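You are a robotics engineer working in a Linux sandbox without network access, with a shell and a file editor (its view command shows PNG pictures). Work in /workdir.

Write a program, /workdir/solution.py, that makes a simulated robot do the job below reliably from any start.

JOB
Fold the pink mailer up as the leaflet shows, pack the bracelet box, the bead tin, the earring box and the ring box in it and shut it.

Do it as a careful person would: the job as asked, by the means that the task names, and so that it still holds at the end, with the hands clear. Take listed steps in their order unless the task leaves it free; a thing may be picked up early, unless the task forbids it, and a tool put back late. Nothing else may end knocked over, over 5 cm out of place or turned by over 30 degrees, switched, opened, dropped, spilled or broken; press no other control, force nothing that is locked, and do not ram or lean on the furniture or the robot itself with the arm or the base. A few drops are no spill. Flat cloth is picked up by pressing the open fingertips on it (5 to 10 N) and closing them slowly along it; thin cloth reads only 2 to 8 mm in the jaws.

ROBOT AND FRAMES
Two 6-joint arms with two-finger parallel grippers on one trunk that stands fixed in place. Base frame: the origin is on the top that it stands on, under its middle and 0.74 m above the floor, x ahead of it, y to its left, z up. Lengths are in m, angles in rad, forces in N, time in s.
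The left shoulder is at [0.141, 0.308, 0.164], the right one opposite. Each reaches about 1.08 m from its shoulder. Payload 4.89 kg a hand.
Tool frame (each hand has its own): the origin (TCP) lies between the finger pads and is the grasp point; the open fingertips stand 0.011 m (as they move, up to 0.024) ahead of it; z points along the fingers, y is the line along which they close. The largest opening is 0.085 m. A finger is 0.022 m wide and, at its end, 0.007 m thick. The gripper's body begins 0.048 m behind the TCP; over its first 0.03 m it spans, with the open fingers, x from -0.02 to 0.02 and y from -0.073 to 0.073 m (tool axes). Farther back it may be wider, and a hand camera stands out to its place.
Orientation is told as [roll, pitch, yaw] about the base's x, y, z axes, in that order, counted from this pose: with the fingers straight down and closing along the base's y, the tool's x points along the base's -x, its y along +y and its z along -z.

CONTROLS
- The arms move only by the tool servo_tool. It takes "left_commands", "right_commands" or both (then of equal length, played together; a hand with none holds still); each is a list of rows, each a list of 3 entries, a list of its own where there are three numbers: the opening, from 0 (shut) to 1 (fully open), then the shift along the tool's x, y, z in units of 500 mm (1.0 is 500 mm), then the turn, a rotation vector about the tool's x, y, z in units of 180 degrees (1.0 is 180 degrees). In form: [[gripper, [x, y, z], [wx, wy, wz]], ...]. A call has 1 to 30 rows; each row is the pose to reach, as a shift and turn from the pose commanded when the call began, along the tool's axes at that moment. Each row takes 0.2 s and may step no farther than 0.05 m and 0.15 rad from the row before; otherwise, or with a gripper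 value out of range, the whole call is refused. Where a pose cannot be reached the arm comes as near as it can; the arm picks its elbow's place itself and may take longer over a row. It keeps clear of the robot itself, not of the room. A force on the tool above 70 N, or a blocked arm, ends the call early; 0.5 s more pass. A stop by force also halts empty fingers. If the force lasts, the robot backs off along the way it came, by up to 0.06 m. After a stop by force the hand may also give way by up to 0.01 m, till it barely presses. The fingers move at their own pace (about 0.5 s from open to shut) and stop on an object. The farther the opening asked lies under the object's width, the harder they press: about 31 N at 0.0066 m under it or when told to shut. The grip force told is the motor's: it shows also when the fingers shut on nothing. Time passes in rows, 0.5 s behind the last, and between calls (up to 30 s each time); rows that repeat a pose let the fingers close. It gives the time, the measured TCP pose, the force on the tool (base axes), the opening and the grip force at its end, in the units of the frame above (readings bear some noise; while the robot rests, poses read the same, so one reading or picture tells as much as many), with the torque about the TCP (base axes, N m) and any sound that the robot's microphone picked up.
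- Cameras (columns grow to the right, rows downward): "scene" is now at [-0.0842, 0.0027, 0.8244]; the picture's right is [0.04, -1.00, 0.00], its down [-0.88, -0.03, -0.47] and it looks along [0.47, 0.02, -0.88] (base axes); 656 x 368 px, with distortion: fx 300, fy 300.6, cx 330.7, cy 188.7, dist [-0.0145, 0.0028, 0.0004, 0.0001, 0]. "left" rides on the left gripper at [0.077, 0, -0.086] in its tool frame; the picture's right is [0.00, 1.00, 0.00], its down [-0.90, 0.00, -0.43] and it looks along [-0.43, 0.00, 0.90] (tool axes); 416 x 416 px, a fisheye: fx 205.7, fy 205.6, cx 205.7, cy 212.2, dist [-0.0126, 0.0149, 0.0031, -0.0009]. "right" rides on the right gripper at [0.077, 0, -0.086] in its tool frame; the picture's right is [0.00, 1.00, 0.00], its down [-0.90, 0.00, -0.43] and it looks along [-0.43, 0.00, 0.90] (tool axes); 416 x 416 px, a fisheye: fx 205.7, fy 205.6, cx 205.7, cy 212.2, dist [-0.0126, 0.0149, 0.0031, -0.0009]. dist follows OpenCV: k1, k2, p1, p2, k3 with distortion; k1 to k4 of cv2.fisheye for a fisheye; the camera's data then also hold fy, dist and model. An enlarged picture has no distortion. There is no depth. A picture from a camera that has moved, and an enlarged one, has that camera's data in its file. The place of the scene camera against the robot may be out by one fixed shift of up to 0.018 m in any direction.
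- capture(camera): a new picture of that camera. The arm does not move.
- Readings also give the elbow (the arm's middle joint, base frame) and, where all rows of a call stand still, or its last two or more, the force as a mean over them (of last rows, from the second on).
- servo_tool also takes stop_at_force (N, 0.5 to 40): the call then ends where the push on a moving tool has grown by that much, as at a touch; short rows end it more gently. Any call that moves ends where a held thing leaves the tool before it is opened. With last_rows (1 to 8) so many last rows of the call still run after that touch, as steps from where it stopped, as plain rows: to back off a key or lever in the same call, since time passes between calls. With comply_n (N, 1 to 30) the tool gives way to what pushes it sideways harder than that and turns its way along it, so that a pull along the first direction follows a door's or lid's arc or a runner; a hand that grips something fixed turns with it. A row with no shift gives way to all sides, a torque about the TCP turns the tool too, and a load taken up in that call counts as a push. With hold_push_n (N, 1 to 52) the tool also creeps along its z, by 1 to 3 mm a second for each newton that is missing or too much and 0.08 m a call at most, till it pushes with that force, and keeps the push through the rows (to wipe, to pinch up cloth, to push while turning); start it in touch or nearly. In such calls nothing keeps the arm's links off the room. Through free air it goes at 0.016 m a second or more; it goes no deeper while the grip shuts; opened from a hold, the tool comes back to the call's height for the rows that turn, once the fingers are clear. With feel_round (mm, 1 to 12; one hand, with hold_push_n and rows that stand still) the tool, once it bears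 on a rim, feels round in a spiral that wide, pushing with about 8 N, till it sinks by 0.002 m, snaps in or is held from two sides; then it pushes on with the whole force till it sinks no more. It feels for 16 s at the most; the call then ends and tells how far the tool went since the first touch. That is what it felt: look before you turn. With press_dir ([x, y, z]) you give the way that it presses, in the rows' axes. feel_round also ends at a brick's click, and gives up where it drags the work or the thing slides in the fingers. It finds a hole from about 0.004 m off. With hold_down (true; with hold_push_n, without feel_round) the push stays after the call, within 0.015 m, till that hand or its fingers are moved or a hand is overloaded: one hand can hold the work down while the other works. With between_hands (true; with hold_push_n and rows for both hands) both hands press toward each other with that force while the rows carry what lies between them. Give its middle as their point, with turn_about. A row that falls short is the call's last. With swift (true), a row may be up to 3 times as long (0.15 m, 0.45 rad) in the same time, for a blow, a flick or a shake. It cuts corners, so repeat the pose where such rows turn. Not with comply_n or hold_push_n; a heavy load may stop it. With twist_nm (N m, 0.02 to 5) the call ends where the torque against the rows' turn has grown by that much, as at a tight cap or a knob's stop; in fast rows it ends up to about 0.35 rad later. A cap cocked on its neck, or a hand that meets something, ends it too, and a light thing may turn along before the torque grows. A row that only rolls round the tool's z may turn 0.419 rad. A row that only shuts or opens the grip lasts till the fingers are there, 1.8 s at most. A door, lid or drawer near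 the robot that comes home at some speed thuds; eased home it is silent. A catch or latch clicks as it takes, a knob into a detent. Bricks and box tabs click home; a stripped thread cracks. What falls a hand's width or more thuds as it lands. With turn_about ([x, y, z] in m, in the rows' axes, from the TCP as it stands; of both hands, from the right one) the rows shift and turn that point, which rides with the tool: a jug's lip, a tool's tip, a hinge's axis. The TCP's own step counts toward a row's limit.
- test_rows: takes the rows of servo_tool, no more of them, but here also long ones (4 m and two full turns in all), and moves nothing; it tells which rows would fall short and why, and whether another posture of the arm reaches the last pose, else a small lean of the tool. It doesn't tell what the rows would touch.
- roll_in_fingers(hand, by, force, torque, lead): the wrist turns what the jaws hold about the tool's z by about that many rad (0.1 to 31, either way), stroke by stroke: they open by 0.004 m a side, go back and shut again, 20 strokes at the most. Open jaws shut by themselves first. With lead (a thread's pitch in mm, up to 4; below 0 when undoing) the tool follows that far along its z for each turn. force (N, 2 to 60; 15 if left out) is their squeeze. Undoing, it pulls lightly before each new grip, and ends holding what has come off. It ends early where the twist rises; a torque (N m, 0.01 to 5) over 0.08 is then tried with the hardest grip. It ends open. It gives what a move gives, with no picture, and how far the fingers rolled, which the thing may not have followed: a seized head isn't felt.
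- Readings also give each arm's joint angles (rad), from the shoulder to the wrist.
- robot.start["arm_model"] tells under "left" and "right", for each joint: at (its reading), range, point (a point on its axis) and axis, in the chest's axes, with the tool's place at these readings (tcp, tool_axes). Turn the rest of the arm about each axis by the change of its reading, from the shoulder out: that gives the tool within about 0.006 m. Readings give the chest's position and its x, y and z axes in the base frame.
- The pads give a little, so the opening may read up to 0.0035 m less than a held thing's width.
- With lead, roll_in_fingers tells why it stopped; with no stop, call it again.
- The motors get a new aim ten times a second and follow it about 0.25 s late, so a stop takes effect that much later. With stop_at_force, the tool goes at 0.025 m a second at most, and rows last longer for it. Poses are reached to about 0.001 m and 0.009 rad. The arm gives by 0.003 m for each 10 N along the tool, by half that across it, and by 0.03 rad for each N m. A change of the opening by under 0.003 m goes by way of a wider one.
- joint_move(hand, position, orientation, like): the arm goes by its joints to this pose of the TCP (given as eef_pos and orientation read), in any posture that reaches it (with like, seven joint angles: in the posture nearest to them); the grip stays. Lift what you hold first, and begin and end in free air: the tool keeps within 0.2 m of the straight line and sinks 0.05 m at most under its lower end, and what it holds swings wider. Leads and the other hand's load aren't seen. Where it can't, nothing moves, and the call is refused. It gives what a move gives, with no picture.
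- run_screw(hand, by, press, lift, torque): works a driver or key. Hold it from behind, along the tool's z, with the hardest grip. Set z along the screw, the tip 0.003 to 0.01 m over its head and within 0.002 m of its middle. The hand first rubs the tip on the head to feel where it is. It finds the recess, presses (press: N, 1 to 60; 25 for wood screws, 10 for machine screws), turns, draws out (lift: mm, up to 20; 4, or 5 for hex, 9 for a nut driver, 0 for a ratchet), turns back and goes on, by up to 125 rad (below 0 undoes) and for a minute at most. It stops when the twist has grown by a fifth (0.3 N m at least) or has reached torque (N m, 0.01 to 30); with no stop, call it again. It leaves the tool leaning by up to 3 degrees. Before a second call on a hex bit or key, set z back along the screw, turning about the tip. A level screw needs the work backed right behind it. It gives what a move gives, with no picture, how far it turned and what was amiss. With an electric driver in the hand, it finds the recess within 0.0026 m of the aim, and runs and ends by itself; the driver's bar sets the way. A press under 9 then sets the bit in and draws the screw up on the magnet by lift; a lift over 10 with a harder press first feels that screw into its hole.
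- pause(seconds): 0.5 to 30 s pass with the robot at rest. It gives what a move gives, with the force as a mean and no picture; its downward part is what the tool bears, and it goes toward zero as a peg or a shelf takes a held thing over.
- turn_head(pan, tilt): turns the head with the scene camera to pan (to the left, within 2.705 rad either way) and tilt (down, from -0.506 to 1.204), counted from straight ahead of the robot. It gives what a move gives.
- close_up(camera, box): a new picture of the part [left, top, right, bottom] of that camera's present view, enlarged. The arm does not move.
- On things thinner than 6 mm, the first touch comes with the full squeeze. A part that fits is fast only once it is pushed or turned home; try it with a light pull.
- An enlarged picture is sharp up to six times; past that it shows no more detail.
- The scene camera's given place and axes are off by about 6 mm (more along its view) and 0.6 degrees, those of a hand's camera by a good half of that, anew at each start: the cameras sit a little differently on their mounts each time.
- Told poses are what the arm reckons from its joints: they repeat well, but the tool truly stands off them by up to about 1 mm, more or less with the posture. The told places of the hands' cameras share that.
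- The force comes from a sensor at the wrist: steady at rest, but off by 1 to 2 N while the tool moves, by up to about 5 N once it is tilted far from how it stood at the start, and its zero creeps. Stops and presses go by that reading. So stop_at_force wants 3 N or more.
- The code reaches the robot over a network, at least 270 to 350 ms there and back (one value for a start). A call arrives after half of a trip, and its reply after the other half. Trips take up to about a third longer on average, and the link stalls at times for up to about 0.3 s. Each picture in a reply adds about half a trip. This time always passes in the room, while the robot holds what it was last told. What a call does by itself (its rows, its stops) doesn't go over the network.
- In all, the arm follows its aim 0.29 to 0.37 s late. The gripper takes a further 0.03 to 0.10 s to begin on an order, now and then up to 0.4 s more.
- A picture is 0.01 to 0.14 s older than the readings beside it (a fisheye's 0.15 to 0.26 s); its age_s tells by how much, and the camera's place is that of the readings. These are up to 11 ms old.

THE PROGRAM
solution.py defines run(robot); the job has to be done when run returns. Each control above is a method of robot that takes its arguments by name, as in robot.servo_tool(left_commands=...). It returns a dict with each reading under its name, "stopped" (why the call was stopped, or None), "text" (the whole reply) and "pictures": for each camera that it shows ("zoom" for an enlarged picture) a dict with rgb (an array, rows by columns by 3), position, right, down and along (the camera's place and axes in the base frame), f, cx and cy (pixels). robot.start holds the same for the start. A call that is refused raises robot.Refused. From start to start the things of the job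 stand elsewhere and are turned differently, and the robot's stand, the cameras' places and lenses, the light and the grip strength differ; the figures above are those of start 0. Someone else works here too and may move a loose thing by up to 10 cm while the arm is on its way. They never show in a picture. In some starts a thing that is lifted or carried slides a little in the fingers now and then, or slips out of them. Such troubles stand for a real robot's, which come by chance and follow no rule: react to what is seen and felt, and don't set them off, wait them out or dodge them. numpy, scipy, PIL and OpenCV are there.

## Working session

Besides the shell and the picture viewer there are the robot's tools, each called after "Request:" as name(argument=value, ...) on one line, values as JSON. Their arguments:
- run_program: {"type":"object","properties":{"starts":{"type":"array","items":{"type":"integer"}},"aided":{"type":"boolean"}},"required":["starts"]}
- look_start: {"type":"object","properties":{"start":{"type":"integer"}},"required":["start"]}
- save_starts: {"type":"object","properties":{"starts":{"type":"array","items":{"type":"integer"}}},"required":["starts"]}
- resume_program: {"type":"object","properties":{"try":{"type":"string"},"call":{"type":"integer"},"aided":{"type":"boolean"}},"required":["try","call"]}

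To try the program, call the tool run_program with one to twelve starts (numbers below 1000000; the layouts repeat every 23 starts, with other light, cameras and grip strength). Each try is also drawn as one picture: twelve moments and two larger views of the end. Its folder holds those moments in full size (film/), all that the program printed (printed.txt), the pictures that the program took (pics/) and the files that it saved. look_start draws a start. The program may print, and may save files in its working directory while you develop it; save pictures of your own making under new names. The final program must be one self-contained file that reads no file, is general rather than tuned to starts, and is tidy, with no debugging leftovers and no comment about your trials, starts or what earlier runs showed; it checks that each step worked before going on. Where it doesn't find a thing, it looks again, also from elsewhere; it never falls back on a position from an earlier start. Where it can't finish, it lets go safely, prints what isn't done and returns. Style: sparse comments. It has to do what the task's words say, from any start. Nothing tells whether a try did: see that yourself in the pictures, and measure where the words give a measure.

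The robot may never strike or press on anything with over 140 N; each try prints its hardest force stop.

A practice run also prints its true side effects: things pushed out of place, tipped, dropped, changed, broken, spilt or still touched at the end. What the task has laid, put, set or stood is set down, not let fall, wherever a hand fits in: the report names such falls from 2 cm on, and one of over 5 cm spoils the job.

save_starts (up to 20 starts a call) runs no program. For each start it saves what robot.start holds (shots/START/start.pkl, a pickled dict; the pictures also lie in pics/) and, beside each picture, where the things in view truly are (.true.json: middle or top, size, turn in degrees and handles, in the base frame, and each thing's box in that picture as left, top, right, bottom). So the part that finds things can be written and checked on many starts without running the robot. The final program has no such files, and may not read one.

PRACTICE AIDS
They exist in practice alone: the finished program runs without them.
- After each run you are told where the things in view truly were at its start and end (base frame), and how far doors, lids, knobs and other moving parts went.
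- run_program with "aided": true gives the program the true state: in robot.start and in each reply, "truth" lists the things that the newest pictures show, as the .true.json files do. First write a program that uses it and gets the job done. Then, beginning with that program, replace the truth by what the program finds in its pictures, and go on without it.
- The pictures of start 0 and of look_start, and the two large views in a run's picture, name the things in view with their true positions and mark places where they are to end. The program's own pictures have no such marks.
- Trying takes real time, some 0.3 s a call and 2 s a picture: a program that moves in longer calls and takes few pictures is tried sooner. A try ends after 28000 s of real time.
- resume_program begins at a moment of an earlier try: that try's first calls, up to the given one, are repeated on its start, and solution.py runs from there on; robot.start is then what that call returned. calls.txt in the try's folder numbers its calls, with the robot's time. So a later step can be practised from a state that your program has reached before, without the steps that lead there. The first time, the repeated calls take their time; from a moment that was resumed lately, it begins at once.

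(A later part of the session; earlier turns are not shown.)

```bash
cd /workdir && cat src/g_eyes.py dev/x.py dev/sum.py
```

```text
# Getting about among the things on the table, and looking at them.

CAMERA, SIGHT = np.array([77, 0, -86]), np.array([-0.17, 0, 0.985])


class Rover(Arms):
    def __init__(self, robot):
        super().__init__(robot)
        self.shape, self.place, self.planner, self.things = {}, None, None, goods()

    def obstacles(self):
        """What stands on the table, and the mailer with some play in its lid."""
        if self.planner is None:
            return Cloud(level(grid(np.arange(330, 760, 20), np.arange(-820, 820, 20)), 280))
        back = self.shape.get('back', 0)
        card = [surface({**self.shape, 'back': back + play}) for play in ((-8, 0, 8) if back else (0,))]
        return Cloud(np.vstack([self.planner.points, to_base(np.vstack(card), self.place)]), 9)

    def park(self, hand, needed, places=()):
        """Goes to a pose that is clear of the other arm's needed balls and of the mailer at these places."""
        card = Cloud(spread(rim([self.shape]), np.array([self.place, *places])).reshape(-1, 3))

        def room(pose):
            B = balls(hand, joints(hand, [pose]), pose.opening)
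            return min(card.room(B)[0], room_between(needed, B).min(), 30)

        if room(self.aim[hand]) > 12:
            return True
        goals = [goal.opened(self.aim[hand].opening) for goal in PARKS[hand]]
        rooms, obstacles = np.array([room(goal) for goal in goals]), self.obstacles()
        way = np.abs(joints(hand, goals) - joints(hand, [self.aim[hand]]))[:, :3].sum(1)
        return any(self.travel(hand, goals[i], obstacles) for i in np.argsort(0.1 * way - rooms) if rooms[i] >= np.clip(rooms.max(), 2, 8))

    def park_both(self, at=0):
        for hand in 2 * HANDS:
            home = PARKS[hand][at]
            if np.linalg.norm(self.aim[hand].tip - home.tip) > 5:
                self.travel(hand, home.opened(self.aim[hand].opening), self.obstacles())

    def reach(self, hand, goal, work=(), places=()):
        """Goes to the goal. The other arm makes way for that and for the poses of the work."""
        poses = [goal, *work]
        needed = balls(hand, joints(hand, poses), np.array([p.opening for p in poses]))
        if self.park(OTHER[hand], needed, places) and self.travel(hand, goal, self.obstacles()):
            return
        self.park_both()
        if not (self.park(OTHER[hand], needed, places) and self.travel(hand, goal, self.obstacles())):
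            raise Failed('no free way for the %s arm' % hand)


class Eyes(Rover):
    def __init__(self, robot):
        super().__init__(robot)
        self.cameras = {hand: Camera(hand, 3 * [4] + 3 * [0.5]) for hand in HANDS}
        self.cameras['scene'] = Camera('scene', 3 * [14] + 3 * [0.8])
        self.scene, self.views, self.table, self.tray, self.leaflet = None, [], None, None, None

    def view(self, camera, around=None):
        """A new picture. Around points, it is an enlarged one of the scene camera."""
        if around is None:
            picture = self.call('capture', camera=camera)['pictures'][camera]
        else:
            pixels = self.scene.project(around)
            low = np.clip(pixels.min(0) - 14, 0, self.scene.size - 60)
            high = np.clip(pixels.max(0) + 14, low + 60, self.scene.size)
            picture = self.call('close_up', camera=camera, box=[int(v) for v in (*low, *high)])['pictures']['zoom']
        clutter = np.zeros((0, 3)) if self.planner is None else self.planner.points
        return View(self.cameras[camera], picture, *self.screens(), clutter)

    def screens(self):
        """Balls and their radii round what may hide the mailer: the robot, and the things that it holds or has packed."""
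        things = [to_base(thing.spot + (0, y, 12), self.place) for thing in self.things if thing.packed for y in (-15, 15)]
        things += [self.aim[self.load[0]].tip] if self.load else []
        return (np.vstack([self.balls(hand)[0] for hand in HANDS] + [POST_BALLS[:29], *PEDESTAL.values(), *things]),
                np.concatenate([RADII, RADII, POST_RADII[:29], PEDESTAL_RADII, PEDESTAL_RADII, np.full(len(things), 38)]))

    def card(self, *shapes):
        return to_base(rim(shapes or [self.shape]), self.place)

    def sees(self, hand):
        """Whether the mailer is near enough in front of this hand's camera."""
        pose = self.aim[hand]
        to_card = (self.card() - pose.tcp) @ pose.R - CAMERA
        away = np.linalg.norm(to_card, axis=1)
        return np.mean((to_card @ SIGHT > 0.7 * away) & (away < 480)) > 0.15

    def look_from(self, hand, target, distance):
        """Moves the hand's camera to a view of the target that is unlike its present one."""
        opening, now = self.aim[hand].opening, self.aim[hand]
        leans = [(0, 0)] + [(lean, toward) for lean in (18, 36) for toward in range(0, 360, 60)]
        axes = [tool(camera, *lean) for camera in range(0, 360, 30) for lean in leans]
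        poses = [Pose(target - R @ (distance * SIGHT + CAMERA - tip_ahead(opening) * Z), R, opening) for R in axes]
        q = joints(hand, poses)
        B = balls(hand, q, opening)
        room = np.minimum(own_room(hand, q, B), self.obstacles().room(B[:, OUTBOARD:], RADII[OUTBOARD:]) - 45)
        cost = np.abs((q - joints(hand, [now])) * (1, 1, 1, 0.5, 0.5, 0.3)).sum(1) + [400 * (1 + R[2, 2]) for R in axes]
        if np.linalg.norm(now.tip - target) < distance:
            cost += [500 * (R[:, 0] @ now.R[:, 0] > 0.1) for R in axes]
        for i in np.argsort(np.where(room > 10, cost, np.inf))[:min(3, np.sum(room > 10))]:
            if self.park(OTHER[hand], B[i:i + 1]) and self.travel(hand, poses[i], self.obstacles()):
                return [self.view(hand)]
        return []

    def map_table(self):
        """Finds in the scene picture what stands on the table."""
        self.table = find_table(self.scene)
        mailer = mailer_model([*self.place, *[self.shape.get(name, 0) for name in CREASES]])
        self.tray = find_tray(self.scene, self.table, self.tray)
        self.leaflet = find_leaflet(self.scene, self.table, mailer, self.leaflet)
        if self.tray is None or self.leaflet is None:
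            raise Failed('cannot find the tray and the leaflet')
        clutter = [to_base(TRAY_POINTS, self.tray), to_base(BOARD, self.leaflet), find_heaps(self.scene, self.table)]
        self.planner = Planner(np.vstack(clutter), self.table, self.things)

    def survey(self, shapes):
        """Clears the scene camera's view and searches the whole table."""
        self.park_both(ASIDE)
        self.scene = self.view('scene')
        yaws = np.arange(0, 360, 8) if self.place is None else self.place[2] + np.arange(-64, 65, 8)
        places = places_in(FLOOR[0, 0], FLOOR[-1, -1], 15, yaws)
        places = places[inside(places, find_table(self.scene)) > 20]
        fit = max((search_mailer(self.scene, shape, places) for shape in shapes), key=lambda fit: fit.merit)
        if fit.met.sum() < 300:
            raise Failed('cannot find the mailer')
        self.place, self.shape = fit.place, fit.shape
        self.map_table()
        self.views = [self.view('scene', self.card(*shapes))]

    def calibrate(self):
        """Finds how the cameras sit on their mounts, from several views of the flat blank."""
        middle = to_base((0, 45, 0), self.place)
        for hand in HANDS:
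            self.views += self.look_from(hand, middle, 310) + self.look_from(hand, middle, 310)
        cameras, blank = list(self.cameras.values()), rigid(mailer_model(np.zeros(3 + len(CREASES))))
        fit = Fit(self.views, 'mailer', blank, [*self.place, 0.5] + 18 * [0], [30, 30, 5, 0] + [d for c in cameras for d in c.doubt], 25,
                  lambda x, view: x[4:].reshape(3, 6)[cameras.index(view.camera)])
        if not fit.agrees:
            raise Failed('the views of the blank disagree')
        for camera, mount in zip(cameras, fit.x[4:].reshape(3, 6)):
            camera.mount = mount
        self.place = fit.x[:3]
        self.map_table()

    def locate(self, task=None):
        """Finds the mailer's place and folds anew, and with that whether the task has worked. Looks on till that is clear."""
        worked = {name: a for name, a in (task.after if task else {}).items() if name in CREASES and not locked(self.shape, side_of(name))}
        shapes = [{**self.shape, **{name: u * a + (1 - u) * self.shape.get(name, 0) for name, a in worked.items()}}
                  for u in ((1, 0.5, 0) if worked else (1,))]
        self.views = [self.view('scene', self.card(*shapes))] + [self.view(hand) for hand in HANDS if self.sees(hand)]
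        for next_look in ('scene', *HANDS, None):
            fits = [fit_mailer(self.views, self.place, shape, 14, worked) for shape in shapes]
            fit = max(fits, key=lambda other: other.merit + 10 * (other is fits[0]))
            if fit.agrees:
                self.place, self.shape = fit.place, fit.shape
                rivals = [other for other in fits if task and task.done(other.shape) != task.done(fit.shape) and other.merit > fit.merit - 25]
                if next_look is None or fit.doubt[:3] @ (1, 1, 2) < 3.5 and not rivals:
                    return
            if next_look in HANDS:
                self.views += self.look_from(next_look, to_base((0, 30, 50), self.place), 290)
            elif fit.agrees:
                self.park_both(ASIDE)
                self.views.append(self.view('scene', self.card(*shapes)))
            elif next_look:
                self.survey(shapes)
        raise Failed('cannot make out the mailer')

    def confirm(self, hands):
        """Looks again from where the hands are. False if the mailer is not as it was."""
        self.views = self.views[-4:] + [self.view(hand) for hand in hands if self.sees(hand)]
        fit = fit_mailer(self.views, self.place, self.shape, 5)
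        if fit.agrees:
            self.place, self.shape = fit.place, fit.shape
        return fit.agrees

    def spot(self, thing, view, near):
        """Searches the view for the thing, round the points near."""
        places = grid(*map(np.arange, near.min(0)[:2] - 130, near.max(0)[:2] + 130, (5, 5)))
        thing.at = find_thing(view, thing, places[cKDTree(near[:, :2]).query(places)[0] < 130], self.tray)
        self.planner.update()
        return thing.at is not None

    def find_things(self):
        """Looks for what is missing: on the tray, then as far as the mailer, and then with the hands' cameras."""
        tray = to_base(TRAY_POINTS * 1.15, self.tray)
        between = np.vstack([line((*self.tray[:2], 0), (*self.place[:2], 0), 20), tray, self.card()])

        def views():
            self.park_both(ASIDE)
            yield self.view('scene', tray), tray
            yield self.view('scene', between), between
            targets = [to_base((0, y, 0), self.tray) for y in (0, 110, -110)] + [between[10], to_base((0, 0, 40), self.place)]
            for hand, target in itertools.product(sorted(HANDS, reverse=self.tray[1] < 0), targets):
                yield from ((view, between) for view in self.look_from(hand, target, 280))

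        missing = [thing for thing in self.things if thing.at is None and not thing.packed]
        for view, near in views() if missing else ():
            missing = [thing for thing in missing if not self.spot(thing, view, near)]
            if not missing:
                return
        if missing:
            raise Failed('cannot find the ' + missing[0].name)

# ---- practice harness
import time, pickle, sys, traceback, os, copy
LOG=open('log.txt','w')
def log(*a): print(*a,file=LOG,flush=True)
np.set_printoptions(precision=1,suppress=True,linewidth=200)
RESUME=None
GUARD=True
NAMES={'front wall':'front','back wall':'back','lid':'lid','tuck flap':'tuck'}
for _n,_s in (('right',1),('left',-1)):
    for _a,_b in (('front ear','front ear'),('back ear','back ear'),('lid wing','wing'),('outer wall','outer'),('wall top','top'),('inner wall','inner')): NAMES[_n+' '+_a]=(_b,_s)
def short(n): return n[0] if isinstance(n,str) else 'rl'[n[1]<0]+''.join(w[0] for w in n[0].split())
def shown(shape): return ' '.join('%s=%.0f'%(short(n),v) for n,v in shape.items())
def record(kind,**data):
    with open('records.pkl','ab') as f: pickle.dump((kind,data),f)
_print=print
def print(*a,**k):
    if 'file' in k: _print(*a,**k)
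    else: _print(*a); _print('PRINT',*a,file=LOG,flush=True)
FITS=[]
_Fit=Fit
class Fit(_Fit):
    def __init__(s,views,name,*a):
        _Fit.__init__(s,views,name,*a)
        if name=='mailer': FITS[:]=FITS[-3:]+[s]
class Bot(Job):
    hook=None
    def __init__(s,robot):
        s.n=0; s.T={}; s.angles={}; s.said={}; s.seen={}; s.t0=time.time(); s.c0=time.process_time(); s.texts=[]; s.moved=HANDS; s.last={}; s.age={}; s.touched=0
        Job.__init__(s,robot); s.note(robot.start)
        if RESUME:
            st=pickle.loads(RESUME)
            for k in KEPT: setattr(s,k,st[k])
            s.aim={h:Pose(*v) for h,v in st['aim'].items()}
            for t,(at,packed) in zip(s.things,st['things']): t.at,t.packed=at,packed
            s.planner=Planner(st['clutter'].astype(float),s.table,s.things); s.note(robot.start)
    @property
    def mounts(s): return {n:c.mount for n,c in s.cameras.items()}
    @mounts.setter
    def mounts(s,m):
        for n,c in s.cameras.items(): c.mount=m[n]
    @property
    def gains(s): return {n:c.gain for n,c in s.cameras.items()}
    @gains.setter
    def gains(s,m):
        for n,c in s.cameras.items(): c.gain=m[n]
    def keep(s):
        st={k:copy.deepcopy(getattr(s,k)) for k in KEPT}
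        record('state',**st,aim={h:(p.tip,p.R,p.opening) for h,p in s.aim.items()},things=[(t.at,t.packed) for t in s.things],clutter=s.planner.clutter.astype(np.float16))
    def call(s,c,**kw):
        try: r=Job.call(s,c,**kw)
        except s.robot.Refused as e: log('REFUSED',c,e); s.n+=1; raise
        s.n+=1; s.note(r); s.texts.append(r['text'] if c not in('capture','close_up') else ''); return r
    def note(s,r):
        s.seen={t['name']:t for t in r.get('truth',[])}; s.T.update(s.seen)
        for n,t in s.seen.items():
            if 'now' in t and n[12:] in NAMES: s.angles[NAMES[n[12:]]]=t['now']; s.age[NAMES[n[12:]]]=s.n
            if 'centre' in t and not n.startswith('pink mailer '):
                c=np.array(t['centre'])*1e3
                if n in s.last and np.linalg.norm(c-s.last[n])>8 and n!='pink mailer': log('    TRUTH moved',n,s.last[n],'->',c,t.get('yaw'),t.get('tilt'))
                if n not in s.last or np.linalg.norm(c-s.last[n])>8: s.last[n]=c
    def true(s,name='pink mailer'): m=s.T[name]; return np.array([m['centre'][0]*1000,m['centre'][1]*1000,m['yaw']])
    def off(s):
        if 'pink mailer' not in s.T or s.place is None: return np.zeros(4)
        return np.append(to_local(np.array(s.T['pink mailer']['centre'])*1000,s.place),wrap(s.true()[2]-s.place[2]))
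    def stamp(s): return '%d t%.0f/%.0f/%.0f'%(s.n,s.reply['clock'],time.time()-s.t0,time.process_time()-s.c0)
    def play(s,paths,**kw):
        f=sys._getframe(1)
        while f.f_code.co_name in('move','play'): f=f.f_back
        s.moved=list(paths)
        try: return Job.play(s,paths,**kw)
        finally:
            s.show(f.f_code.co_name)
            if f.f_code.co_name!='travel': s.touched=s.n
    @property
    def fresh(s): return {n:v for n,v in s.angles.items() if s.age.get(n,-1)>=s.touched}
    def show(s,tag=''):
        place=s.place if s.place is not None else np.zeros(3); off=''
        if 'pink mailer' in s.T: off='[%.0f %.0f %.0f %.0f]%s'%(*s.off(),s.T['pink mailer'].get('tilt') or '')
        ch={n:v for n,v in s.angles.items() if abs(v-s.said.get(n,0))>1.5}; s.said.update(ch)
        odd=[l for l in dict.fromkeys('\n'.join(s.texts).split('\n')) if l and not l.startswith(('clock','left_','right_','chest','head','left joints','right joints','stops so'))]; s.texts=[]
        log(' ',s.stamp(),tag,off,shown(ch),
            '|',*['%s%s F%s w%.0f'%(h[0],np.round(s.pose(h).seen_from(place).tip,1),np.round(s.force(h)@rz(place[2]),1),s.pose(h).opening) for h in s.moved])
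        for l in odd: log('    >',l[:190])
        if s.hook: s.hook(tag)
    def view(s,camera,around=None):
        v=Job.view(s,camera,around); v.n=s.n
        record('view',n=s.n,camera=camera,zoom=around is not None,picture={k:x for k,x in v.picture.items() if k!='rgb'},mounts=s.mounts,gains=s.gains,
               aim={h:(p.tip,p.R,p.opening) for h,p in s.aim.items()},truth=copy.deepcopy(s.T),seen=list(s.seen),angles=dict(s.angles),clock=s.reply['clock'],
               screens=s.screens(),clutter=None if s.planner is None else s.planner.points.astype(np.float16),by=sys._getframe(1).f_code.co_name,place=s.place,shape=dict(s.shape))
        return v
    def map_table(s):
        try: Job.map_table(s)
        except Failed as e:
            log('VISION BAD map',e)
            if not GUARD or not s.T: raise
        bad=False
        for name,key,sym in (('order tray','tray',180),('mailer leaflet','leaflet',360)):
            got=getattr(s,key)
            if name not in s.T: log('  map',key,got); continue
            d=np.full(3,999.) if got is None else got-s.true(name); d[2]=wrap(d[2],sym); log('  map',key,got,'error',d)
            if np.abs(d*(1,1,3)).max()>25:
                log('VISION BAD',key)
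                if GUARD: setattr(s,key,s.true(name)); bad=True
        if bad: s.planner=Planner(np.vstack([to_base(TRAY_POINTS,s.tray),to_base(BOARD,s.leaflet),find_heaps(s.scene,s.table)]),s.table,s.things)
    def judged(s,tag,prior,task=None):
        f=FITS and max(FITS[-(3 if task and task.after and tag=='locate' else 1):],key=lambda f:f.merit)
        wrong={n:s.shape.get(n,0)-v for n,v in s.fresh.items() if abs(s.shape.get(n,0)-v)>5}
        log(tag.upper(),s.stamp(),'place',s.place,'error',s.off()[[0,1,3]],'views',[(v.camera.name[0],v.n) for v in s.views],
            *(('met',f.met.round(),'missed',f.missed.round(),'doubt',f.doubt[:3]) if f else ()),'| wrong',shown(wrong),'| true',shown({n:v for n,v in s.fresh.items() if abs(v)>3}))
        record('fit',tag=tag,n=s.n,views=[v.n for v in s.views],prior=prior,task=task and (task.name,task.after),place=s.place,shape=dict(s.shape),truth=copy.deepcopy(s.T),angles=dict(s.angles),fresh=s.fresh)
    def calibrate(s):
        prior=(s.place,dict(s.shape))
        try: Job.calibrate(s)
        finally: s.judged('calibrate',prior); log('  mounts',s.mounts)
    def confirm(s,hands):
        prior=(s.place,dict(s.shape)); ok=Job.confirm(s,hands); s.judged('confirm',prior)
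        if not ok: log('  confirm: NO')
        if GUARD and s.T:
            if not ok and np.abs(s.off()[[0,1,3]]).max()<6: log('VISION BAD confirm'); ok=True
            if ok: s.guard()
        return ok
    def guard(s,task=None):
        if np.abs(s.off()[[0,1,3]]*(1,1,1.5)).max()>3.5: log('VISION BAD place'); s.place=s.true()
        for n,v in s.fresh.items():
            if abs(s.shape.get(n,0)-v)>15 and not locked(s.shape,side_of(n)): log('VISION BAD angle',n); s.shape[n]=v
    def locate(s,task=None):
        prior=(s.place,dict(s.shape))
        try: Job.locate(s,task)
        except Failed as e:
            log('VISION BAD locate',e)
            if not (GUARD and s.T): raise
        finally: s.judged('locate',prior,task)
        if GUARD and s.T: s.guard(task)
        s.keep()
    def spot(s,thing,view,near):
        ok=Job.spot(s,thing,view,near)
        if thing.name in s.T:
            d=np.full(4,999.) if not ok else thing.at-true_thing(s.T,thing); d[2]=0 if thing.round else wrap(d[2],thing.symmetry); log('  spot',view.camera.name,view.n,thing.name,thing.at,'error',d)
            if np.abs(d).max()>6:
                log('VISION BAD thing')
                if GUARD: thing.at=true_thing(s.T,thing); s.planner.update(); ok=True
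        else: log('  spot',view.camera.name,view.n,thing.name,thing.at)
        return ok
    def choose(s,step):
        room,t,c=r=Job.choose(s,step)
        log('CHOOSE',s.stamp(),t.name,'room %.0f'%room,c and ((c[0],c[2]) if isinstance(t,Packing) else (c[0],t.ways.index(c[1]),t.holds.index(c[2]),type(c[2]).__name__)))
        return r
    def carry(s,hand,grip,path):
        log('CARRY',s.stamp(),hand,GRIPS.index(grip),len(path),path[0],'->',path[-1]); return Job.carry(s,hand,grip,path)
    def shove(s,hand,way,goal):
        log('SHOVE',s.stamp(),hand,s.place,'->',goal); return Job.shove(s,hand,way,goal)
    def begin(s):
        if RESUME: s.scene=s.view('scene'); s.views=[]; s.locate()
        else: Job.begin(s); s.keep()
    def do(s,h,poses,step=40,**kw): return s.move(h,[p.placed(s.place) for p in poses],step,**kw)
    def here(s,h): return s.aim[h].seen_from(s.place)
KEPT=('n','T','angles','shape','place','mounts','gains','table','tray','leaflet')
def script(b):
    b.work(); print('The mailer is folded, packed and shut.')
def run(robot,hook=None):
    b=Bot(robot); b.hook=hook
    try: script(b)
    except (Failed,robot.Refused) as e: print('FAILED',e)
    except Exception: print(traceback.format_exc())
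    log('END',b.stamp())
    with contextlib.suppress(Failed,robot.Refused):
        if b.planner: b.back_off(); b.park_both()
"""short summary of logs: dev/py dev/sum.py dirs..."""
import sys,re
for d in sys.argv[1:]:
    out=d.split('/')[-1]+':'
    for l in open(d+'/log.txt'):
        if l.startswith('CHOOSE'):
            m=re.match(r"CHOOSE (\d+) t(\S+) (.*) room (\S+) (.*)",l); last=m; out+=' %s(%s)'%(''.join(w[0] for w in m[3].split()),m[4])
        elif l.startswith('CARRY'): out+=' C'+l.split()[3][0]
        elif l.startswith('SHOVE'): out+=' S'
        elif l.startswith('PRINT'): out+=' <%s>'%l[6:].strip().replace('Trying again: ','').replace('Looking again: ','L ')[:70]
        elif l.startswith('VISION BAD'): out+=' !'+l[11:].strip()[:28].replace(' ','')
        elif l.startswith('REFUSED'): out+=' '+l.strip()[:80]
        elif l.startswith('END'): out+=' '+l.strip()
    print(out)
```

```bash
cd /workdir && dev/py dev/sum.py runs/039_start*; for d in runs/039_start*; do echo $d; grep -h '^    >' $d/log.txt | grep -v -i 'heard' | cut -c1-200 | sort | uniq -c | sort -rn | head -6; done
```

```text
039_start23: fw(-3) fw(-3) fw(-3) bw(-20) Cr bw(25) !confirm rfe(6) lbe(22) lfe(25) rbe(-20) Cr rbe(13) low(11) !confirm row(11) !confirm liw(9) riw(8) rw(7) lw(13) t(24) bb(14) !confirm bt(25) !confirm eb(25) !confirm rb(25) !confirm l(-13) Cr !confirm l(16) <The mailer is folded, packed and shut.> END 432 t986/2772/98
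039_start24: fw(4) bw(1) Cr bw(10) !confirm bw(10) rbe(-20) Cr rbe(25) rfe(7) lbe(-20) Cr lbe(13) lfe(13) row(14) low(-20) Cr low(21) !confirm riw(20) liw(-20) Cr liw(22) rw(21) !confirm lw(25) t(15) bb(15) !confirm bt(23) !confirm !locatecannotfindthemaile eb(25) <the earring box slipped from the fingers> !locateamovefellshort:ou <a move fell short: out of reach> !locateamovefellshort:ou <a move fell short: out of reach> !locateamovefellshort:ou <a move fell short: out of reach> !locateamovefellshort:ou <a move fell short: out of reach> !locateamovefellshort:ou <FAILED the earring box would not go> END 448 t998/2755/96
039_start32: !tray !thing fw(-5) S fw(14) bw(-15) Cr !angle('frontear',-1) bw(6) !confirm bw(6) rbe(-20) Cr rbe(18) <no free way for the left arm> rbe(18) <no free way for the left arm> rbe(18) <no free way for the left arm> rbe(18) <no free way for the left arm> rbe(18) <no free way for the left arm> <FAILED the right back ear, right front ear, left back ear, left front > END 145 t366/1102/64
039_start35: fw(25) bw(-12) Cr bw(19) rbe(18) rfe(19) lfe(5) !confirm lbe(-20) Cl lbe(19) low(19) !confirm row(16) !confirm row(16) row(15) row(14) !confirm row(14) liw(6) !angle('inner',-1) liw(7) !angle('outer',-1) !angle('top',-1) riw(25) !confirm !angle('outer',-1) !angle('top',-1) !locatecannotfindthemaile !place !angle('outer',1) !angle('top',1) !angle('inner',1) liw(-20) <found no place for the left inner wall> !locatecannotfindthemaile liw(-20) <found no place for the left inner wall> !locatecannotfindthemaile <FAILED the left inner wall, right inner wall would not go> END 405 t911/2629/107
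039_start48: fw(25) bw(-10) Cr bw(14) bw(14) rbe(13) rfe(13) <a move fell short: stopped in row 3 (left hand): the force on the tool> rfe(14) lfe(12) lbe(-20) Cl lbe(13) <a move fell short: out of reach> lbe(13) <a move fell short: out of reach> lbe(13) <a move fell short: out of reach> lbe(13) <a move fell short: out of reach> lbe(13) <a move fell short: out of reach> <FAILED the left back ear would not go> END 273 t630/1785/73
039_start49: fw(-20) S fw(12) <a move fell short: out of reach> fw(12) <a move fell short: out of reach> fw(12) <a move fell short: out of reach> fw(12) <a move fell short: out of reach> fw(12) <a move fell short: out of reach> <FAILED the front wall would not go> END 61 t154/493/22
039_start56: fw(-20) S fw(3) bw(-20) Cr bw(10) !confirm bw(10) rbe(-20) Cr rbe(25) !confirm rfe(12) lbe(-20) Cr lbe(16) lfe(16) low(16) row(10) !confirm liw(9) !locatecannotfindthemaile !place !angle('outer',-1) !angle('top',-1) !angle('inner',-1) liw(-20) <found no place for the left inner wall> !locatecannotfindthemaile liw(-20) <found no place for the left inner wall> !locatecannotfindthemaile liw(-20) <found no place for the left inner wall> !locatecannotfindthemaile liw(-20) <found no place for the left inner wall> !locatecannotfindthemaile <FAILED the left inner wall, right inner wall would not go> END 314 t727/2228/94
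039_start60: !thing !thing fw(25) bw(-20) Cr bw(25) !confirm rbe(14) rfe(25) lfe(11) !confirm lbe(-20) Cl lbe(20) low(19) !confirm row(16) !confirm liw(18) liw(19) liw(19) liw(19) liw(20) <FAILED the left inner wall, right inner wall would not go> END 404 t991/2902/121
039_start7: fw(-20) S fw(12) bw(-20) Cr bw(-2) !confirm <a move fell short: stopped in row 3 (left hand): the force on the tool> !locatecannotmakeoutthem !angletuck !angleback !anglelid bw(2) <L the mailer has moved> bw(-20) Cr bw(16) bw(-6) Cr bw(14) bw(0) Cr bw(9) !confirm <FAILED the back wall would not go> END 261 t705/1847/117
039_start73: fw(25) bw(-20) Cr bw(25) <a move fell short: stopped in row 9 (right hand): the force on the too> rbe(19) !angleback rfe(19) lfe(7) !confirm lbe(-20) Cl lbe(18) <a move fell short: out of reach> lbe(17) <a move fell short: out of reach> lbe(16) <a move fell short: out of reach> lbe(17) <a move fell short: out of reach> lbe(17) <a move fell short: out of reach> <FAILED the left back ear would not go> END 213 t468/1359/51
039_start74: fw(-20) S fw(12) <a move fell short: stopped in row 5 (right hand): the force on the too> fw(7) bw(-16) Cr bw(10) !confirm bw(10) !confirm rfe(10) lfe(20) !confirm rbe(-20) Cr rbe(10) lbe(-0) Cr lbe(14) low(7) !confirm row(-20) Cr row(11) !confirm liw(8) riw(7) rw(9) lw(25) t(25) bb(19) !confirm bt(25) <the bead tin slipped from the fingers> bt(25) !confirm !locatecannotfindthemaile eb(21) !confirm rb(4) l(-20) Cr l(17) <The mailer is folded, packed and shut.> END 500 t1160/3187/126
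039_start8: fw(25) bw(-18) Cr bw(16) rbe(24) rfe(19) !confirm rfe(25) <a move fell short: stopped in row 2 (left hand): the force on the tool> rfe(25) lbe(-20) Cl lbe(17) !confirm <a move fell short: out of reach> lbe(17) lfe(8) low(15) !confirm row(10) liw(15) liw(14) riw(14) rw(13) lw(20) !confirm t(25) bb(14) !confirm bt(25) <the bead tin has moved> bt(25) !confirm eb(25) <the earring box has moved> eb(25) !confirm rb(25) <the ring box has moved> rb(25) !confirm l(-20) Cr l(22) <The mailer is folded, packed and shut.> END 490 t1090/3043/101
runs/039_start23
      1     > stopped in row 4 (right hand): the held thing left the tool; the commanded pose is now the measured one
      1     > stopped in row 4 (left hand): the held thing left the tool; the commanded pose is now the measured one
      1     > stopped in row 3 (right hand): the held thing left the tool; the commanded pose is now the measured one
      1     > stopped in row 3 (left hand): the held thing left the tool; the commanded pose is now the measured one
runs/039_start24
      7     > left hand out of reach, approached as far as the arm can: row 1 (row 1: the arm would meet the other arm; short by 0.025 m and 0.087 rad)
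      3     > stopped in row 3 (right hand): the held thing left the tool; the commanded pose is now the measured one
      1     > stopped in row 6 (right hand): the held thing left the tool; the commanded pose is now the measured one
      1     > stopped in row 4 (left hand): the held thing left the tool; the commanded pose is now the measured one
      1     > stopped in row 13 (right hand): the held thing left the tool; the commanded pose is now the measured one
      1     > right hand out of reach, approached as far as the arm can: row 1 (row 1: the arm would meet the other arm; short by 0.02 m and 0.122 rad)
runs/039_start32
      1     > stopped in row 6 (right hand): the held thing left the tool; the commanded pose is now the measured one
      1     > stopped in row 3 (right hand): the held thing left the tool; the commanded pose is now the measured one
runs/039_start35
      1     > stopped in row 7 (right hand): the held thing left the tool; the commanded pose is now the measured one
      1     > stopped in row 5 (left hand): the held thing left the tool; the commanded pose is now the measured one
      1     > stopped in row 4 (left hand): the held thing left the tool; the commanded pose is now the measured one
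runs/039_start48
      3     > right hand out of reach, approached as far as the arm can: row 2 (row 2: the arm would meet the robot's body; short by 0.02 m and 0.0 rad)
      1     > stopped in row 3 (left hand): the force on the tool passed its limit at 70 N (the readings are from after the stop); the commanded pose is now the measured one
      1     > right hand out of reach, approached as far as the arm can: row 2 (row 2: the arm would meet the robot's body; short by 0.018 m and 0.0 rad)
      1     > right hand out of reach, approached as far as the arm can: row 2 (row 2: the arm would meet the robot's body; short by 0.017 m and 0.017 rad)
runs/039_start49
      3     > left hand out of reach, approached as far as the arm can: row 11 (row 11: the arm would meet the other arm; short by 0.01 m and 0.035 rad)
      1     > left hand out of reach, approached as far as the arm can: row 7 (row 7: the arm would meet the other arm; short by 0.015 m and 0.052 rad)
      1     > left hand out of reach, approached as far as the arm can: row 11 (row 11: the arm would meet the other arm; short by 0.009 m and 0.035 rad)
      1     > left hand out of reach, approached as far as the arm can: row 1 (row 1: the arm would meet the other arm; short by 0.045 m and 0.14 rad)
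runs/039_start56
      2     > stopped in row 4 (right hand): the held thing left the tool; the commanded pose is now the measured one
      1     > stopped in row 4 (left hand): the held thing left the tool; the commanded pose is now the measured one
runs/039_start60
      1     > stopped in row 4 (right hand): the held thing left the tool; the commanded pose is now the measured one
runs/039_start7
      1     > stopped in row 8 (right hand): the held thing left the tool; the commanded pose is now the measured one
      1     > stopped in row 4 (right hand): the held thing left the tool; the commanded pose is now the measured one
      1     > stopped in row 3 (left hand): the force on the tool passed its limit at 70 N (the readings are from after the stop); the commanded pose is now the measured one
runs/039_start73
      2     > right hand out of reach, approached as far as the arm can: row 2 (row 2: the arm would meet the robot's body; short by 0.013 m and 0.017 rad)
      1     > stopped in row 9 (right hand): the force on the tool passed its limit at 70 N (the readings are from after the stop); the commanded pose is now the measured one
      1     > right hand out of reach, approached as far as the arm can: row 2 (row 2: the arm would meet the robot's body; short by 0.023 m and 0.017 rad)
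      1     > right hand out of reach, approached as far as the arm can: row 2 (row 2: the arm would meet the robot's body; short by 0.015 m and 0.017 rad)
      1     > right hand out of reach, approached as far as the arm can: row 2 (row 2: the arm would meet the robot's body; short by 0.013 m and 0.0 rad)
runs/039_start74
      2     > stopped in row 4 (left hand): the held thing left the tool; the commanded pose is now the measured one
      2     > stopped in row 3 (right hand): the held thing left the tool; the commanded pose is now the measured one
      2     > stopped in row 12 (right hand): the force on the tool changed by as much as was asked; the commanded pose now lies on the row's line, as far along as the tool got
      1     > stopped in row 6 (right hand): the held thing left the tool; the commanded pose is now the measured one
      1     > stopped in row 5 (right hand): the force on the tool passed its limit at 70 N (the readings are from after the stop); the commanded pose is now the measured one
      1     > stopped in row 4 (right hand): the held thing left the tool; the commanded pose is now the measured one
runs/039_start8
      2     > stopped in row 3 (right hand): the held thing left the tool; the commanded pose is now the measured one
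      2     > stopped in row 3 (left hand): the held thing left the tool; the commanded pose is now the measured one
      1     > stopped in row 2 (left hand): the force on the tool passed its limit at 70 N (the readings are from after the stop); the commanded pose is now the measured one
      1     > stopped in row 15 (right hand): the force on the tool changed by as much as was asked; the commanded pose now lies on the row's line, as far along as the tool got
      1     > stopped in row 12 (left hand): the force on the tool changed by as much as was asked; the commanded pose now lies on the row's line, as far along as the tool got
      1     > right hand out of reach, approached as far as the arm can: row 3 (row 3: the arm would meet the robot's body; short by 0.022 m and 0.017 rad)
```

```bash
cd /workdir && cat src/f_vision.py
```

```text
# Seeing. Shapes are found by their colour, then their outlines are fitted to that colour's edges.

HUES = {'bracelet box': (108, 48, 0.1), 'bead tin': (46, 22, 0.33), 'earring box': (216, 40, 0.18), 'ring box': (358, 30, 0.29)}
MAT_COLOUR = np.float32([0.88, 1, 0.95])
ROUND_THE_STAND = level(grid(np.arange(-40, 340, 8), np.arange(-450, 450, 8)), 0)


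class Camera:
    """What is learnt about a camera. mount: a shift and a turn in its own axes that correct its told place."""

    def __init__(self, name, doubt):
        self.name, self.doubt, self.mount, self.gain = name, doubt, np.zeros(6), None


def remembered(method):
    def recall(self, name):
        if (method, name) not in self.remembered:
            self.remembered[method, name] = method(self, name)
        return self.remembered[method, name]

    return recall


class View:
    """A picture, with the robot's balls and the points of the clutter that may show in it."""

    def __init__(self, camera, picture, robot, radii, clutter):
        self.camera, self.picture = camera, picture
        self.origin = 1000 * np.array(picture['position'])
        self.axes = np.array([picture[axis] for axis in ('right', 'down', 'along')])
        rgb = cv2.GaussianBlur(np.float32(picture['rgb']), (0, 0), 0.8) + 1
        self.size = np.array(rgb.shape[1::-1])
        self.hidden = self.discs(robot, radii) | (cv2.erode(rgb.max(2), np.ones((5, 5))) < 14)
        self.cluttered = self.discs(clutter, np.full(len(clutter), 11))
        self.rgb = self.balanced(rgb)
        self.hue, self.saturation, self.value = cv2.split(cv2.cvtColor(self.rgb, cv2.COLOR_RGB2HSV))
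        self.mat = self.tinted(140, 45, 0.05) & (self.saturation < 0.33)
        self.wood = self.tinted(32, 20, 0.22)
        self.remembered = {}

    def balanced(self, rgb):
        """Takes out the camera's colour cast, which is learnt from the green mat in its first picture."""
        if self.camera.gain is None:
            pixels = self.project(ROUND_THE_STAND)
            u, v = np.rint(pixels[self.at(~self.hidden & (rgb.max(2) < 250), pixels)]).astype(int).T
            if len(u) < 200:
                return rgb
            tints = rgb[v, u] / rgb[v, u, 1:2]
            self.camera.gain = MAT_COLOUR / np.median(tints[np.abs(tints[:, 0] - np.percentile(tints[:, 0], 25)) < 0.05], 0)
        return rgb * (1 + (self.camera.gain - 1) * np.clip((256 - rgb) / 30, 0, 1))

    def project(self, points, mount=None):
        mount = self.camera.mount if mount is None else mount
        seen = ((points - self.origin) @ self.axes.T - mount[:3]) @ cv2.Rodrigues(np.radians(mount[3:]))[0]
        off, k = np.hypot(seen[..., 0], seen[..., 1]) + 1e-9, self.picture.get('dist', (0, 0))
        if self.picture.get('model') == 'fisheye':
            t = np.arctan2(off, seen[..., 2])
            t *= np.polyval([*k[::-1], 1], np.minimum(t * t, 2))
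        else:
            t = off / np.maximum(seen[..., 2], 0.1 * off)
            t *= np.polyval([k[1], k[0], 1], np.minimum(t * t, 2))
        focal = self.picture['f'], self.picture.get('fy', self.picture['f'])
        return seen[..., :2] * (t / off)[..., None] * focal + (self.picture['cx'], self.picture['cy'])

    def pixels_per_mm(self, points):
        return self.picture['f'] / np.linalg.norm(points - self.origin, axis=-1)

    def at(self, image, pixels):
        """The image's values at these pixels, and zero outside it."""
        u, v = np.moveaxis(np.clip(pixels + 1.5, 0, self.size + 1).astype(int), -1, 0)
        return np.pad(image, 1)[v, u]

    def discs(self, points, radii):
        mask = np.zeros(self.size[::-1], np.uint8)
        share = radii / np.linalg.norm(points - self.origin, axis=1)
        along = (points - self.origin) @ self.axes[2] * share / radii
        if self.picture.get('model') != 'fisheye':
            share = share / np.maximum(along, 0.6) ** 1.5
        ahead = (along > 0.1) & (share < 0.7)
        for centre, size in zip(self.project(points[ahead]), 1.15 * self.picture['f'] * share[ahead]):
            cv2.circle(mask, centre.astype(int), int(size) + 2, 1, -1)
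        return mask > 0

    def cover(self, outlines):
        mask = np.zeros(self.size[::-1], np.uint8)
        for outline in outlines:
            cv2.fillPoly(mask, [np.int32(16 * outline)], 1, shift=4)
        return mask > 0

    def tinted(self, hue, width, saturation):
        return (np.abs(wrap(self.hue - hue)) < width) & (self.saturation > saturation)

    @remembered
    def colour(self, name):
        """A score that is high on the thing, the pixels that are surely on it and those that are surely not."""
        red, green, blue = np.moveaxis(self.rgb, -1, 0)
        if name == 'mailer':
            score = (red + blue - 2 * green) / (green + 60)
            plain = (score < 0.03) & (green < 0.9 * self.value.max()) & ~self.hidden
            pink = (score > 0.09) & self.tinted(340, 30, 0.07)
            glaring = (score > -0.015) & (self.value > 0.82 * self.value.max()) & ~self.wood & ~self.cluttered & self.cluttered.any()
            return np.minimum(score, 0.3), (pink | glaring) & ~self.hidden, self.mat | (self.wood | plain & ~glaring) & ~self.cluttered
        if name == 'tray':
            return (red - green) / (green + 60), self.wood, self.mat
        if name == 'leaflet':
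            return (red - green) / (green + 60) + self.value / 600, ~self.mat & ~self.hidden, self.mat
        hue, width, least = HUES[name]
        score = self.saturation * np.clip(1.5 - 1.5 * np.abs(wrap(self.hue - hue)) / width, 0, 1) / least
        return 0.2 * np.minimum(score, 2), (score > 1) & ~self.hidden, (score < 0.8) & ~(self.hidden & (self.value < 90))

    @remembered
    def edges(self, name):
        """Points on the colour's rim and their outward normals."""
        score, inside, outside = self.colour(name)
        slope = [np.int16(cv2.Sobel(1000 * score, cv2.CV_32F, *order)) for order in ((1, 0), (0, 1))]
        v, u = np.nonzero(cv2.Canny(*slope, 100, 160, L2gradient=True))
        points, normals = np.column_stack([u, v]), -np.column_stack([s[v, u] for s in slope]).astype(float)
        normals /= np.linalg.norm(normals, axis=1, keepdims=True)
        keep = self.at(inside, points - 2.5 * normals) & self.at(outside, points + 2.5 * normals)
        return points[keep], normals[keep]

    def silhouette(self, outlines):
        """Which points of the projected outlines lie on their common rim, and the outward normals there."""
        mask, points = self.cover(outlines), np.vstack(outlines)
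        normals = np.vstack([np.roll(o, -1, 0) - np.roll(o, 1, 0) for o in outlines])[:, ::-1] * (1, -1)
        normals /= np.linalg.norm(normals, axis=1, keepdims=True) + 1e-9
        side = self.at(mask, points - 2 * normals) * 1. - self.at(mask, points + 2 * normals)
        rim = np.flatnonzero(side * self.at(np.ones_like(mask), points + 3 * side[:, None] * normals))
        return rim, normals[rim] * side[rim, None]


class Fit:
    """Moves a model, which gives outlines for its parameters, until its rim lies on the colour's edges.
    doubt: how far each parameter may be out. met: for each view, the length of the edges that the model explains.
    missed: that of the others, and a length for what it covers that is not of its colour."""

    def __init__(self, views, name, model, start, doubt, reach, mount=lambda x, view: None):
        start, doubt = np.array(start, float), np.array(doubt, float)
        self.x, self.doubt, free = start.copy(), doubt.copy(), np.flatnonzero(doubt)
        cuts = np.cumsum([len(outline) for outline in model(start)])[:-1]
        for scale in [*np.geomspace(reach, 1.5, 9), 1.5, 1.5]:
            trials = self.x + np.vstack([0 * start, 0.1 * np.eye(len(start))[free]])
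            points = [np.vstack(model(x)) for x in trials]
            firmness = np.diag(doubt[free] ** -2)
            pull = firmness @ (start - self.x)[free]
            self.met, self.missed = np.zeros((2, len(views)))
            for i, view in enumerate(views):
                pixels = np.array([view.project(p, mount(x, view)) for p, x in zip(points, trials)])
                outlines, zoom = np.split(pixels[0], cuts), view.pixels_per_mm(points[0])
                (rim, normals), (edges, edge_normals) = view.silhouette(outlines), view.edges(name)
                if scale == 1.5:
                    inner = cv2.erode(np.uint8(view.cover(outlines)), np.ones((7, 7))) > 0
                    self.missed[i] += (inner & view.colour(name)[2]).sum() / zoom.mean() ** 2 / 10
                if not len(rim) or not len(edges):
                    self.missed[i] += len(edges) / zoom.mean()
                    continue
                lever = (4 + 1.5 * scale) * zoom.mean()
                tree = cKDTree(np.column_stack([pixels[0, rim], lever * normals]))
                apart, k = tree.query(np.column_stack([edges, lever * edge_normals]))
                zoom, normals, pixels = zoom[rim[k]], normals[k], pixels[:, rim[k]]
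                miss = ((edges - pixels[0]) * normals).sum(1) / zoom
                slope = ((pixels[1:] - pixels[0]) * normals).sum(-1) / zoom / 0.1
                blur = np.hypot(scale, 1 / zoom)
                gap = np.hypot(miss, np.maximum(apart / zoom - 4, 0)) / blur
                weight = 1 / (1 + gap ** 2) ** 2 / (30 * zoom) / (0.5 * blur) ** 2
                firmness = firmness + slope * weight @ slope.T
                pull = pull + slope * weight @ miss
                self.met[i] += np.sum((gap < 2) / zoom)
                self.missed[i] += np.sum((gap >= 2) / zoom)
            self.x[free] += np.linalg.solve(firmness + np.eye(len(free)) / (4 * scale) ** 2, pull)
        self.doubt[free] = np.sqrt(np.diag(np.linalg.inv(firmness)))
        self.merit = np.sum(self.met - self.missed)
        self.agrees = self.met.sum() > 150 and np.all(self.missed < 0.6 * self.met + 120)


def likely_places(parts, places, count):
    """Some unlike places where points best lie on their images, with the mean there. parts: (view, image, points)."""
    total = np.zeros(len(places))
    for k in range(8):
        for view, image, points in parts:
            batches = np.array_split(places, len(places) // 4000 + 1)
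            total += np.concatenate([view.at(image, view.project(spread(points[k::8], b))).mean(1) for b in batches]) / 8 / len(parts)
        keep = np.argsort(-total)[:max(len(total) // 3, 400)]
        places, total = places[keep], total[keep]
    found = []
    for place, mean in zip(places, total):
        if len(found) < count and all(np.hypot(*(place - p)[:2]) > 45 or abs(wrap(place[2] - p[2])) > 25 for p, _ in found):
            found.append((place, mean))
    return found


def places_in(low, high, step, yaws):
    return grid(np.arange(low[0], high[0], step), np.arange(low[1], high[1], step), yaws)


def prism(outline, height):
    foot, top = level(outline, 0), level(outline, height)
    return [dense(face) for face in [foot, top] + [(foot[i - 1], foot[i], top[i], top[i - 1]) for i in range(len(foot))]]


def rigid(outlines):
    """A model with the parameters x, y, yaw and z."""
    return lambda x: [to_base(outline, x) + x[3] * Z for outline in outlines]


CREASES = list(PANELS)[1:]
PANEL_RIMS = {name: dense(panel[1]) for name, panel in PANELS.items()}


def mailer_model(x):
    """The parameters are the place and the angles of the creases."""
    frames = panel_frames(dict(zip(CREASES, x[3:])))
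    return [to_base(points @ frames[name][0][:, :2].T + frames[name][1], x) for name, points in PANEL_RIMS.items()]


def side_of(name):
    """The side whose lock holds this crease, or 0."""
    return 0 if isinstance(name, str) or name[0] == 'wing' else name[1]


def looseness(shape, worked=()):
    """How far each crease may stand from its angle in the shape."""
    def loose(name):
        if locked(shape, side_of(name)):
            return 0
        if name in ('front', 'back') and (locked(shape, 1) or locked(shape, -1)):
            return 1.5 if locked(shape, 1) and locked(shape, -1) else 4
        if name in worked:
            return 20
        return 7 if shape.get(name, 0) or PANELS[name][0] != 'base' and loose(PANELS[name][0]) else 0

    return [loose(name) for name in CREASES]


def fit_mailer(views, place, shape, reach, worked=()):
    fit = Fit(views, 'mailer', mailer_model, [*place, *[shape.get(name, 0) for name in CREASES]],
              [20, 20, 8, *looseness(shape, worked)], reach)
    fit.place, fit.shape = fit.x[:3], {name: a for name, a in {**shape, **dict(zip(CREASES, fit.x[3:]))}.items() if abs(a) > 3}
    return fit


def search_mailer(view, shape, places):
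    _, inside, outside = view.colour('mailer')
    found = likely_places([(view, 0.5 + 0.5 * inside - 2. * outside, surface(shape)[::3])], places, 12)
    return max((fit_mailer([view], place, shape, 15) for place, _ in found), key=lambda fit: fit.merit)


def inside(points, sides):
    return (points[..., :2] @ sides[:, :2].T - sides[:, 2]).min(-1)


FLOOR = level(grid(np.arange(-500, 800, 10), np.arange(-850, 850, 10)), 0).reshape(130, 170, 3)


def patches(view, mask, least):
    """The points of the table's plane that lie in patches of the mask at least that many cells across."""
    return cv2.morphologyEx(np.uint8(view.at(mask, view.project(FLOOR))), cv2.MORPH_OPEN, np.ones((least, least))) > 0


def find_table(view):
    """The sides of the table, as rows of (nx, ny, offset) with n inward."""
    _, labels, stats, _ = cv2.connectedComponentsWithStats(np.uint8(patches(view, view.mat, 3)))
    if stats[1:, -1].sum() < 1000:
        raise Failed('the table is not in view')
    large = 1 + np.flatnonzero(stats[1:, -1] > 0.1 * stats[1:, -1].max())
    corners = cv2.boxPoints(cv2.minAreaRect(np.float32(FLOOR[np.isin(labels, large)][:, :2])))
    return ConvexHull(corners).equations * (-1, -1, 1) - (0, 0, 14)


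def find_on_mat(view, name, outlines, marks, table, earlier):
    """The place of something that stands out from the mat. marks: pairs of an image and the points that belong on it."""
    places = places_in(FLOOR[0, 0], FLOOR[-1, -1], 20, np.arange(0, 360, 10))
    found = likely_places([(view, *mark) for mark in marks], places[inside(places, table) > 30], 8)
    starts = [place for place, _ in found] + ([] if earlier is None else [earlier])
    fits = [Fit([view], name, rigid(outlines), [*place, 0], [30, 30, 10, 0], 20) for place in starts]
    best = max(fits, key=lambda fit: fit.merit)
    return best.x[:3] if best.met.sum() > 200 else earlier


TRAY_OUTLINE = rectangle(-65, 65, -160, 160)
TRAY = prism(TRAY_OUTLINE, 12)
TRAY_POINTS = np.vstack([level(filled(TRAY_OUTLINE, 10), z) for z in (0, 10)])
BOARD = grid(np.linspace(-150, 150, 31), np.linspace(0, 1, 31)) @ [[1, 0, 0], [0, 152, 265]] - (0, 97, 0)
LEAFLET = [dense(BOARD[[0, 30, -1, -31]]), dense(level(rectangle(-150, 150, -97, 96), 0))]


def find_tray(view, table, earlier):
    strips = cv2.morphologyEx(np.uint8(view.wood), cv2.MORPH_TOPHAT, np.ones((9, 9)))
    marks = [(2 * cv2.GaussianBlur(np.float32(cv2.dilate(strips, np.ones((5, 5)))), (0, 0), 2), dense(level(rectangle(-61, 61, -156, 156), 12), 12)),
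             (view.mat - 0.5 * ~view.hidden, dense(level(rectangle(-95, 95, -190, 190), 0), 16)),
             (0.5 - view.mat - view.wood - 0.5 * view.hidden, level(filled(rectangle(-45, 45, -140, 140), 20), 6))]
    return find_on_mat(view, 'tray', TRAY, marks, table, earlier)


def find_leaflet(view, table, mailer, earlier):
    free = ~view.hidden & ~view.cover([view.project(outline) for outline in mailer])
    drawings = cv2.dilate(np.uint8(view.colour('mailer')[1] & free), np.ones((9, 9))) > 0
    paper = free & ~view.mat & ~view.wood & (view.value > 110)
    marks = [(0.5 * paper + drawings * paper - 2. * view.mat, BOARD[BOARD[:, 2] < 200][::5]),
             (view.mat * 1. - paper, np.vstack([line((-150, -115, 0), (150, -115, 0), 10), BOARD[:12] - 25 * X, BOARD[-31:-19] + 25 * X]))]
    return find_on_mat(view, 'leaflet', LEAFLET, marks, table, earlier)


def find_heaps(view, table):
    """Points on strongly coloured things that are larger than those to pack."""
    points = FLOOR[patches(view, (view.saturation > 0.42) & ~view.tinted(10, 45, 0) & ~view.hidden, 7)]
    points = points[inside(points, table) > 0]
    return np.vstack([points + z * Z for z in (30, 100)])


def find_thing(view, thing, places, tray):
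    """Where the thing lies in the view, or None."""
    colour = view.colour(thing.name)[1] * 1.
    top = dense(0.86 * thing.outline, 4) if thing.round else filled(0.85 * thing.outline, 8)
    marks = [(view, colour, level(top, thing.size[2] + 3)), (view, -colour, level(dense(thing.outline * 1.6, 7), thing.size[2] / 2))]
    yaws = [0] if thing.round else np.arange(0, thing.symmetry, 15)
    (place, mean), = likely_places(marks, np.vstack([level(places, yaw) for yaw in yaws]), 1)
    if mean < 0.2:
        return None
    z = 6 if np.all(np.abs(to_local([*place[:2], 0], tray)[:2]) < (65, 160)) else 0
    return Fit([view], thing.name, rigid(prism(thing.outline, thing.size[2])), [*place, z], [8, 8, 0 if thing.round else 15, 1], 6).x
```

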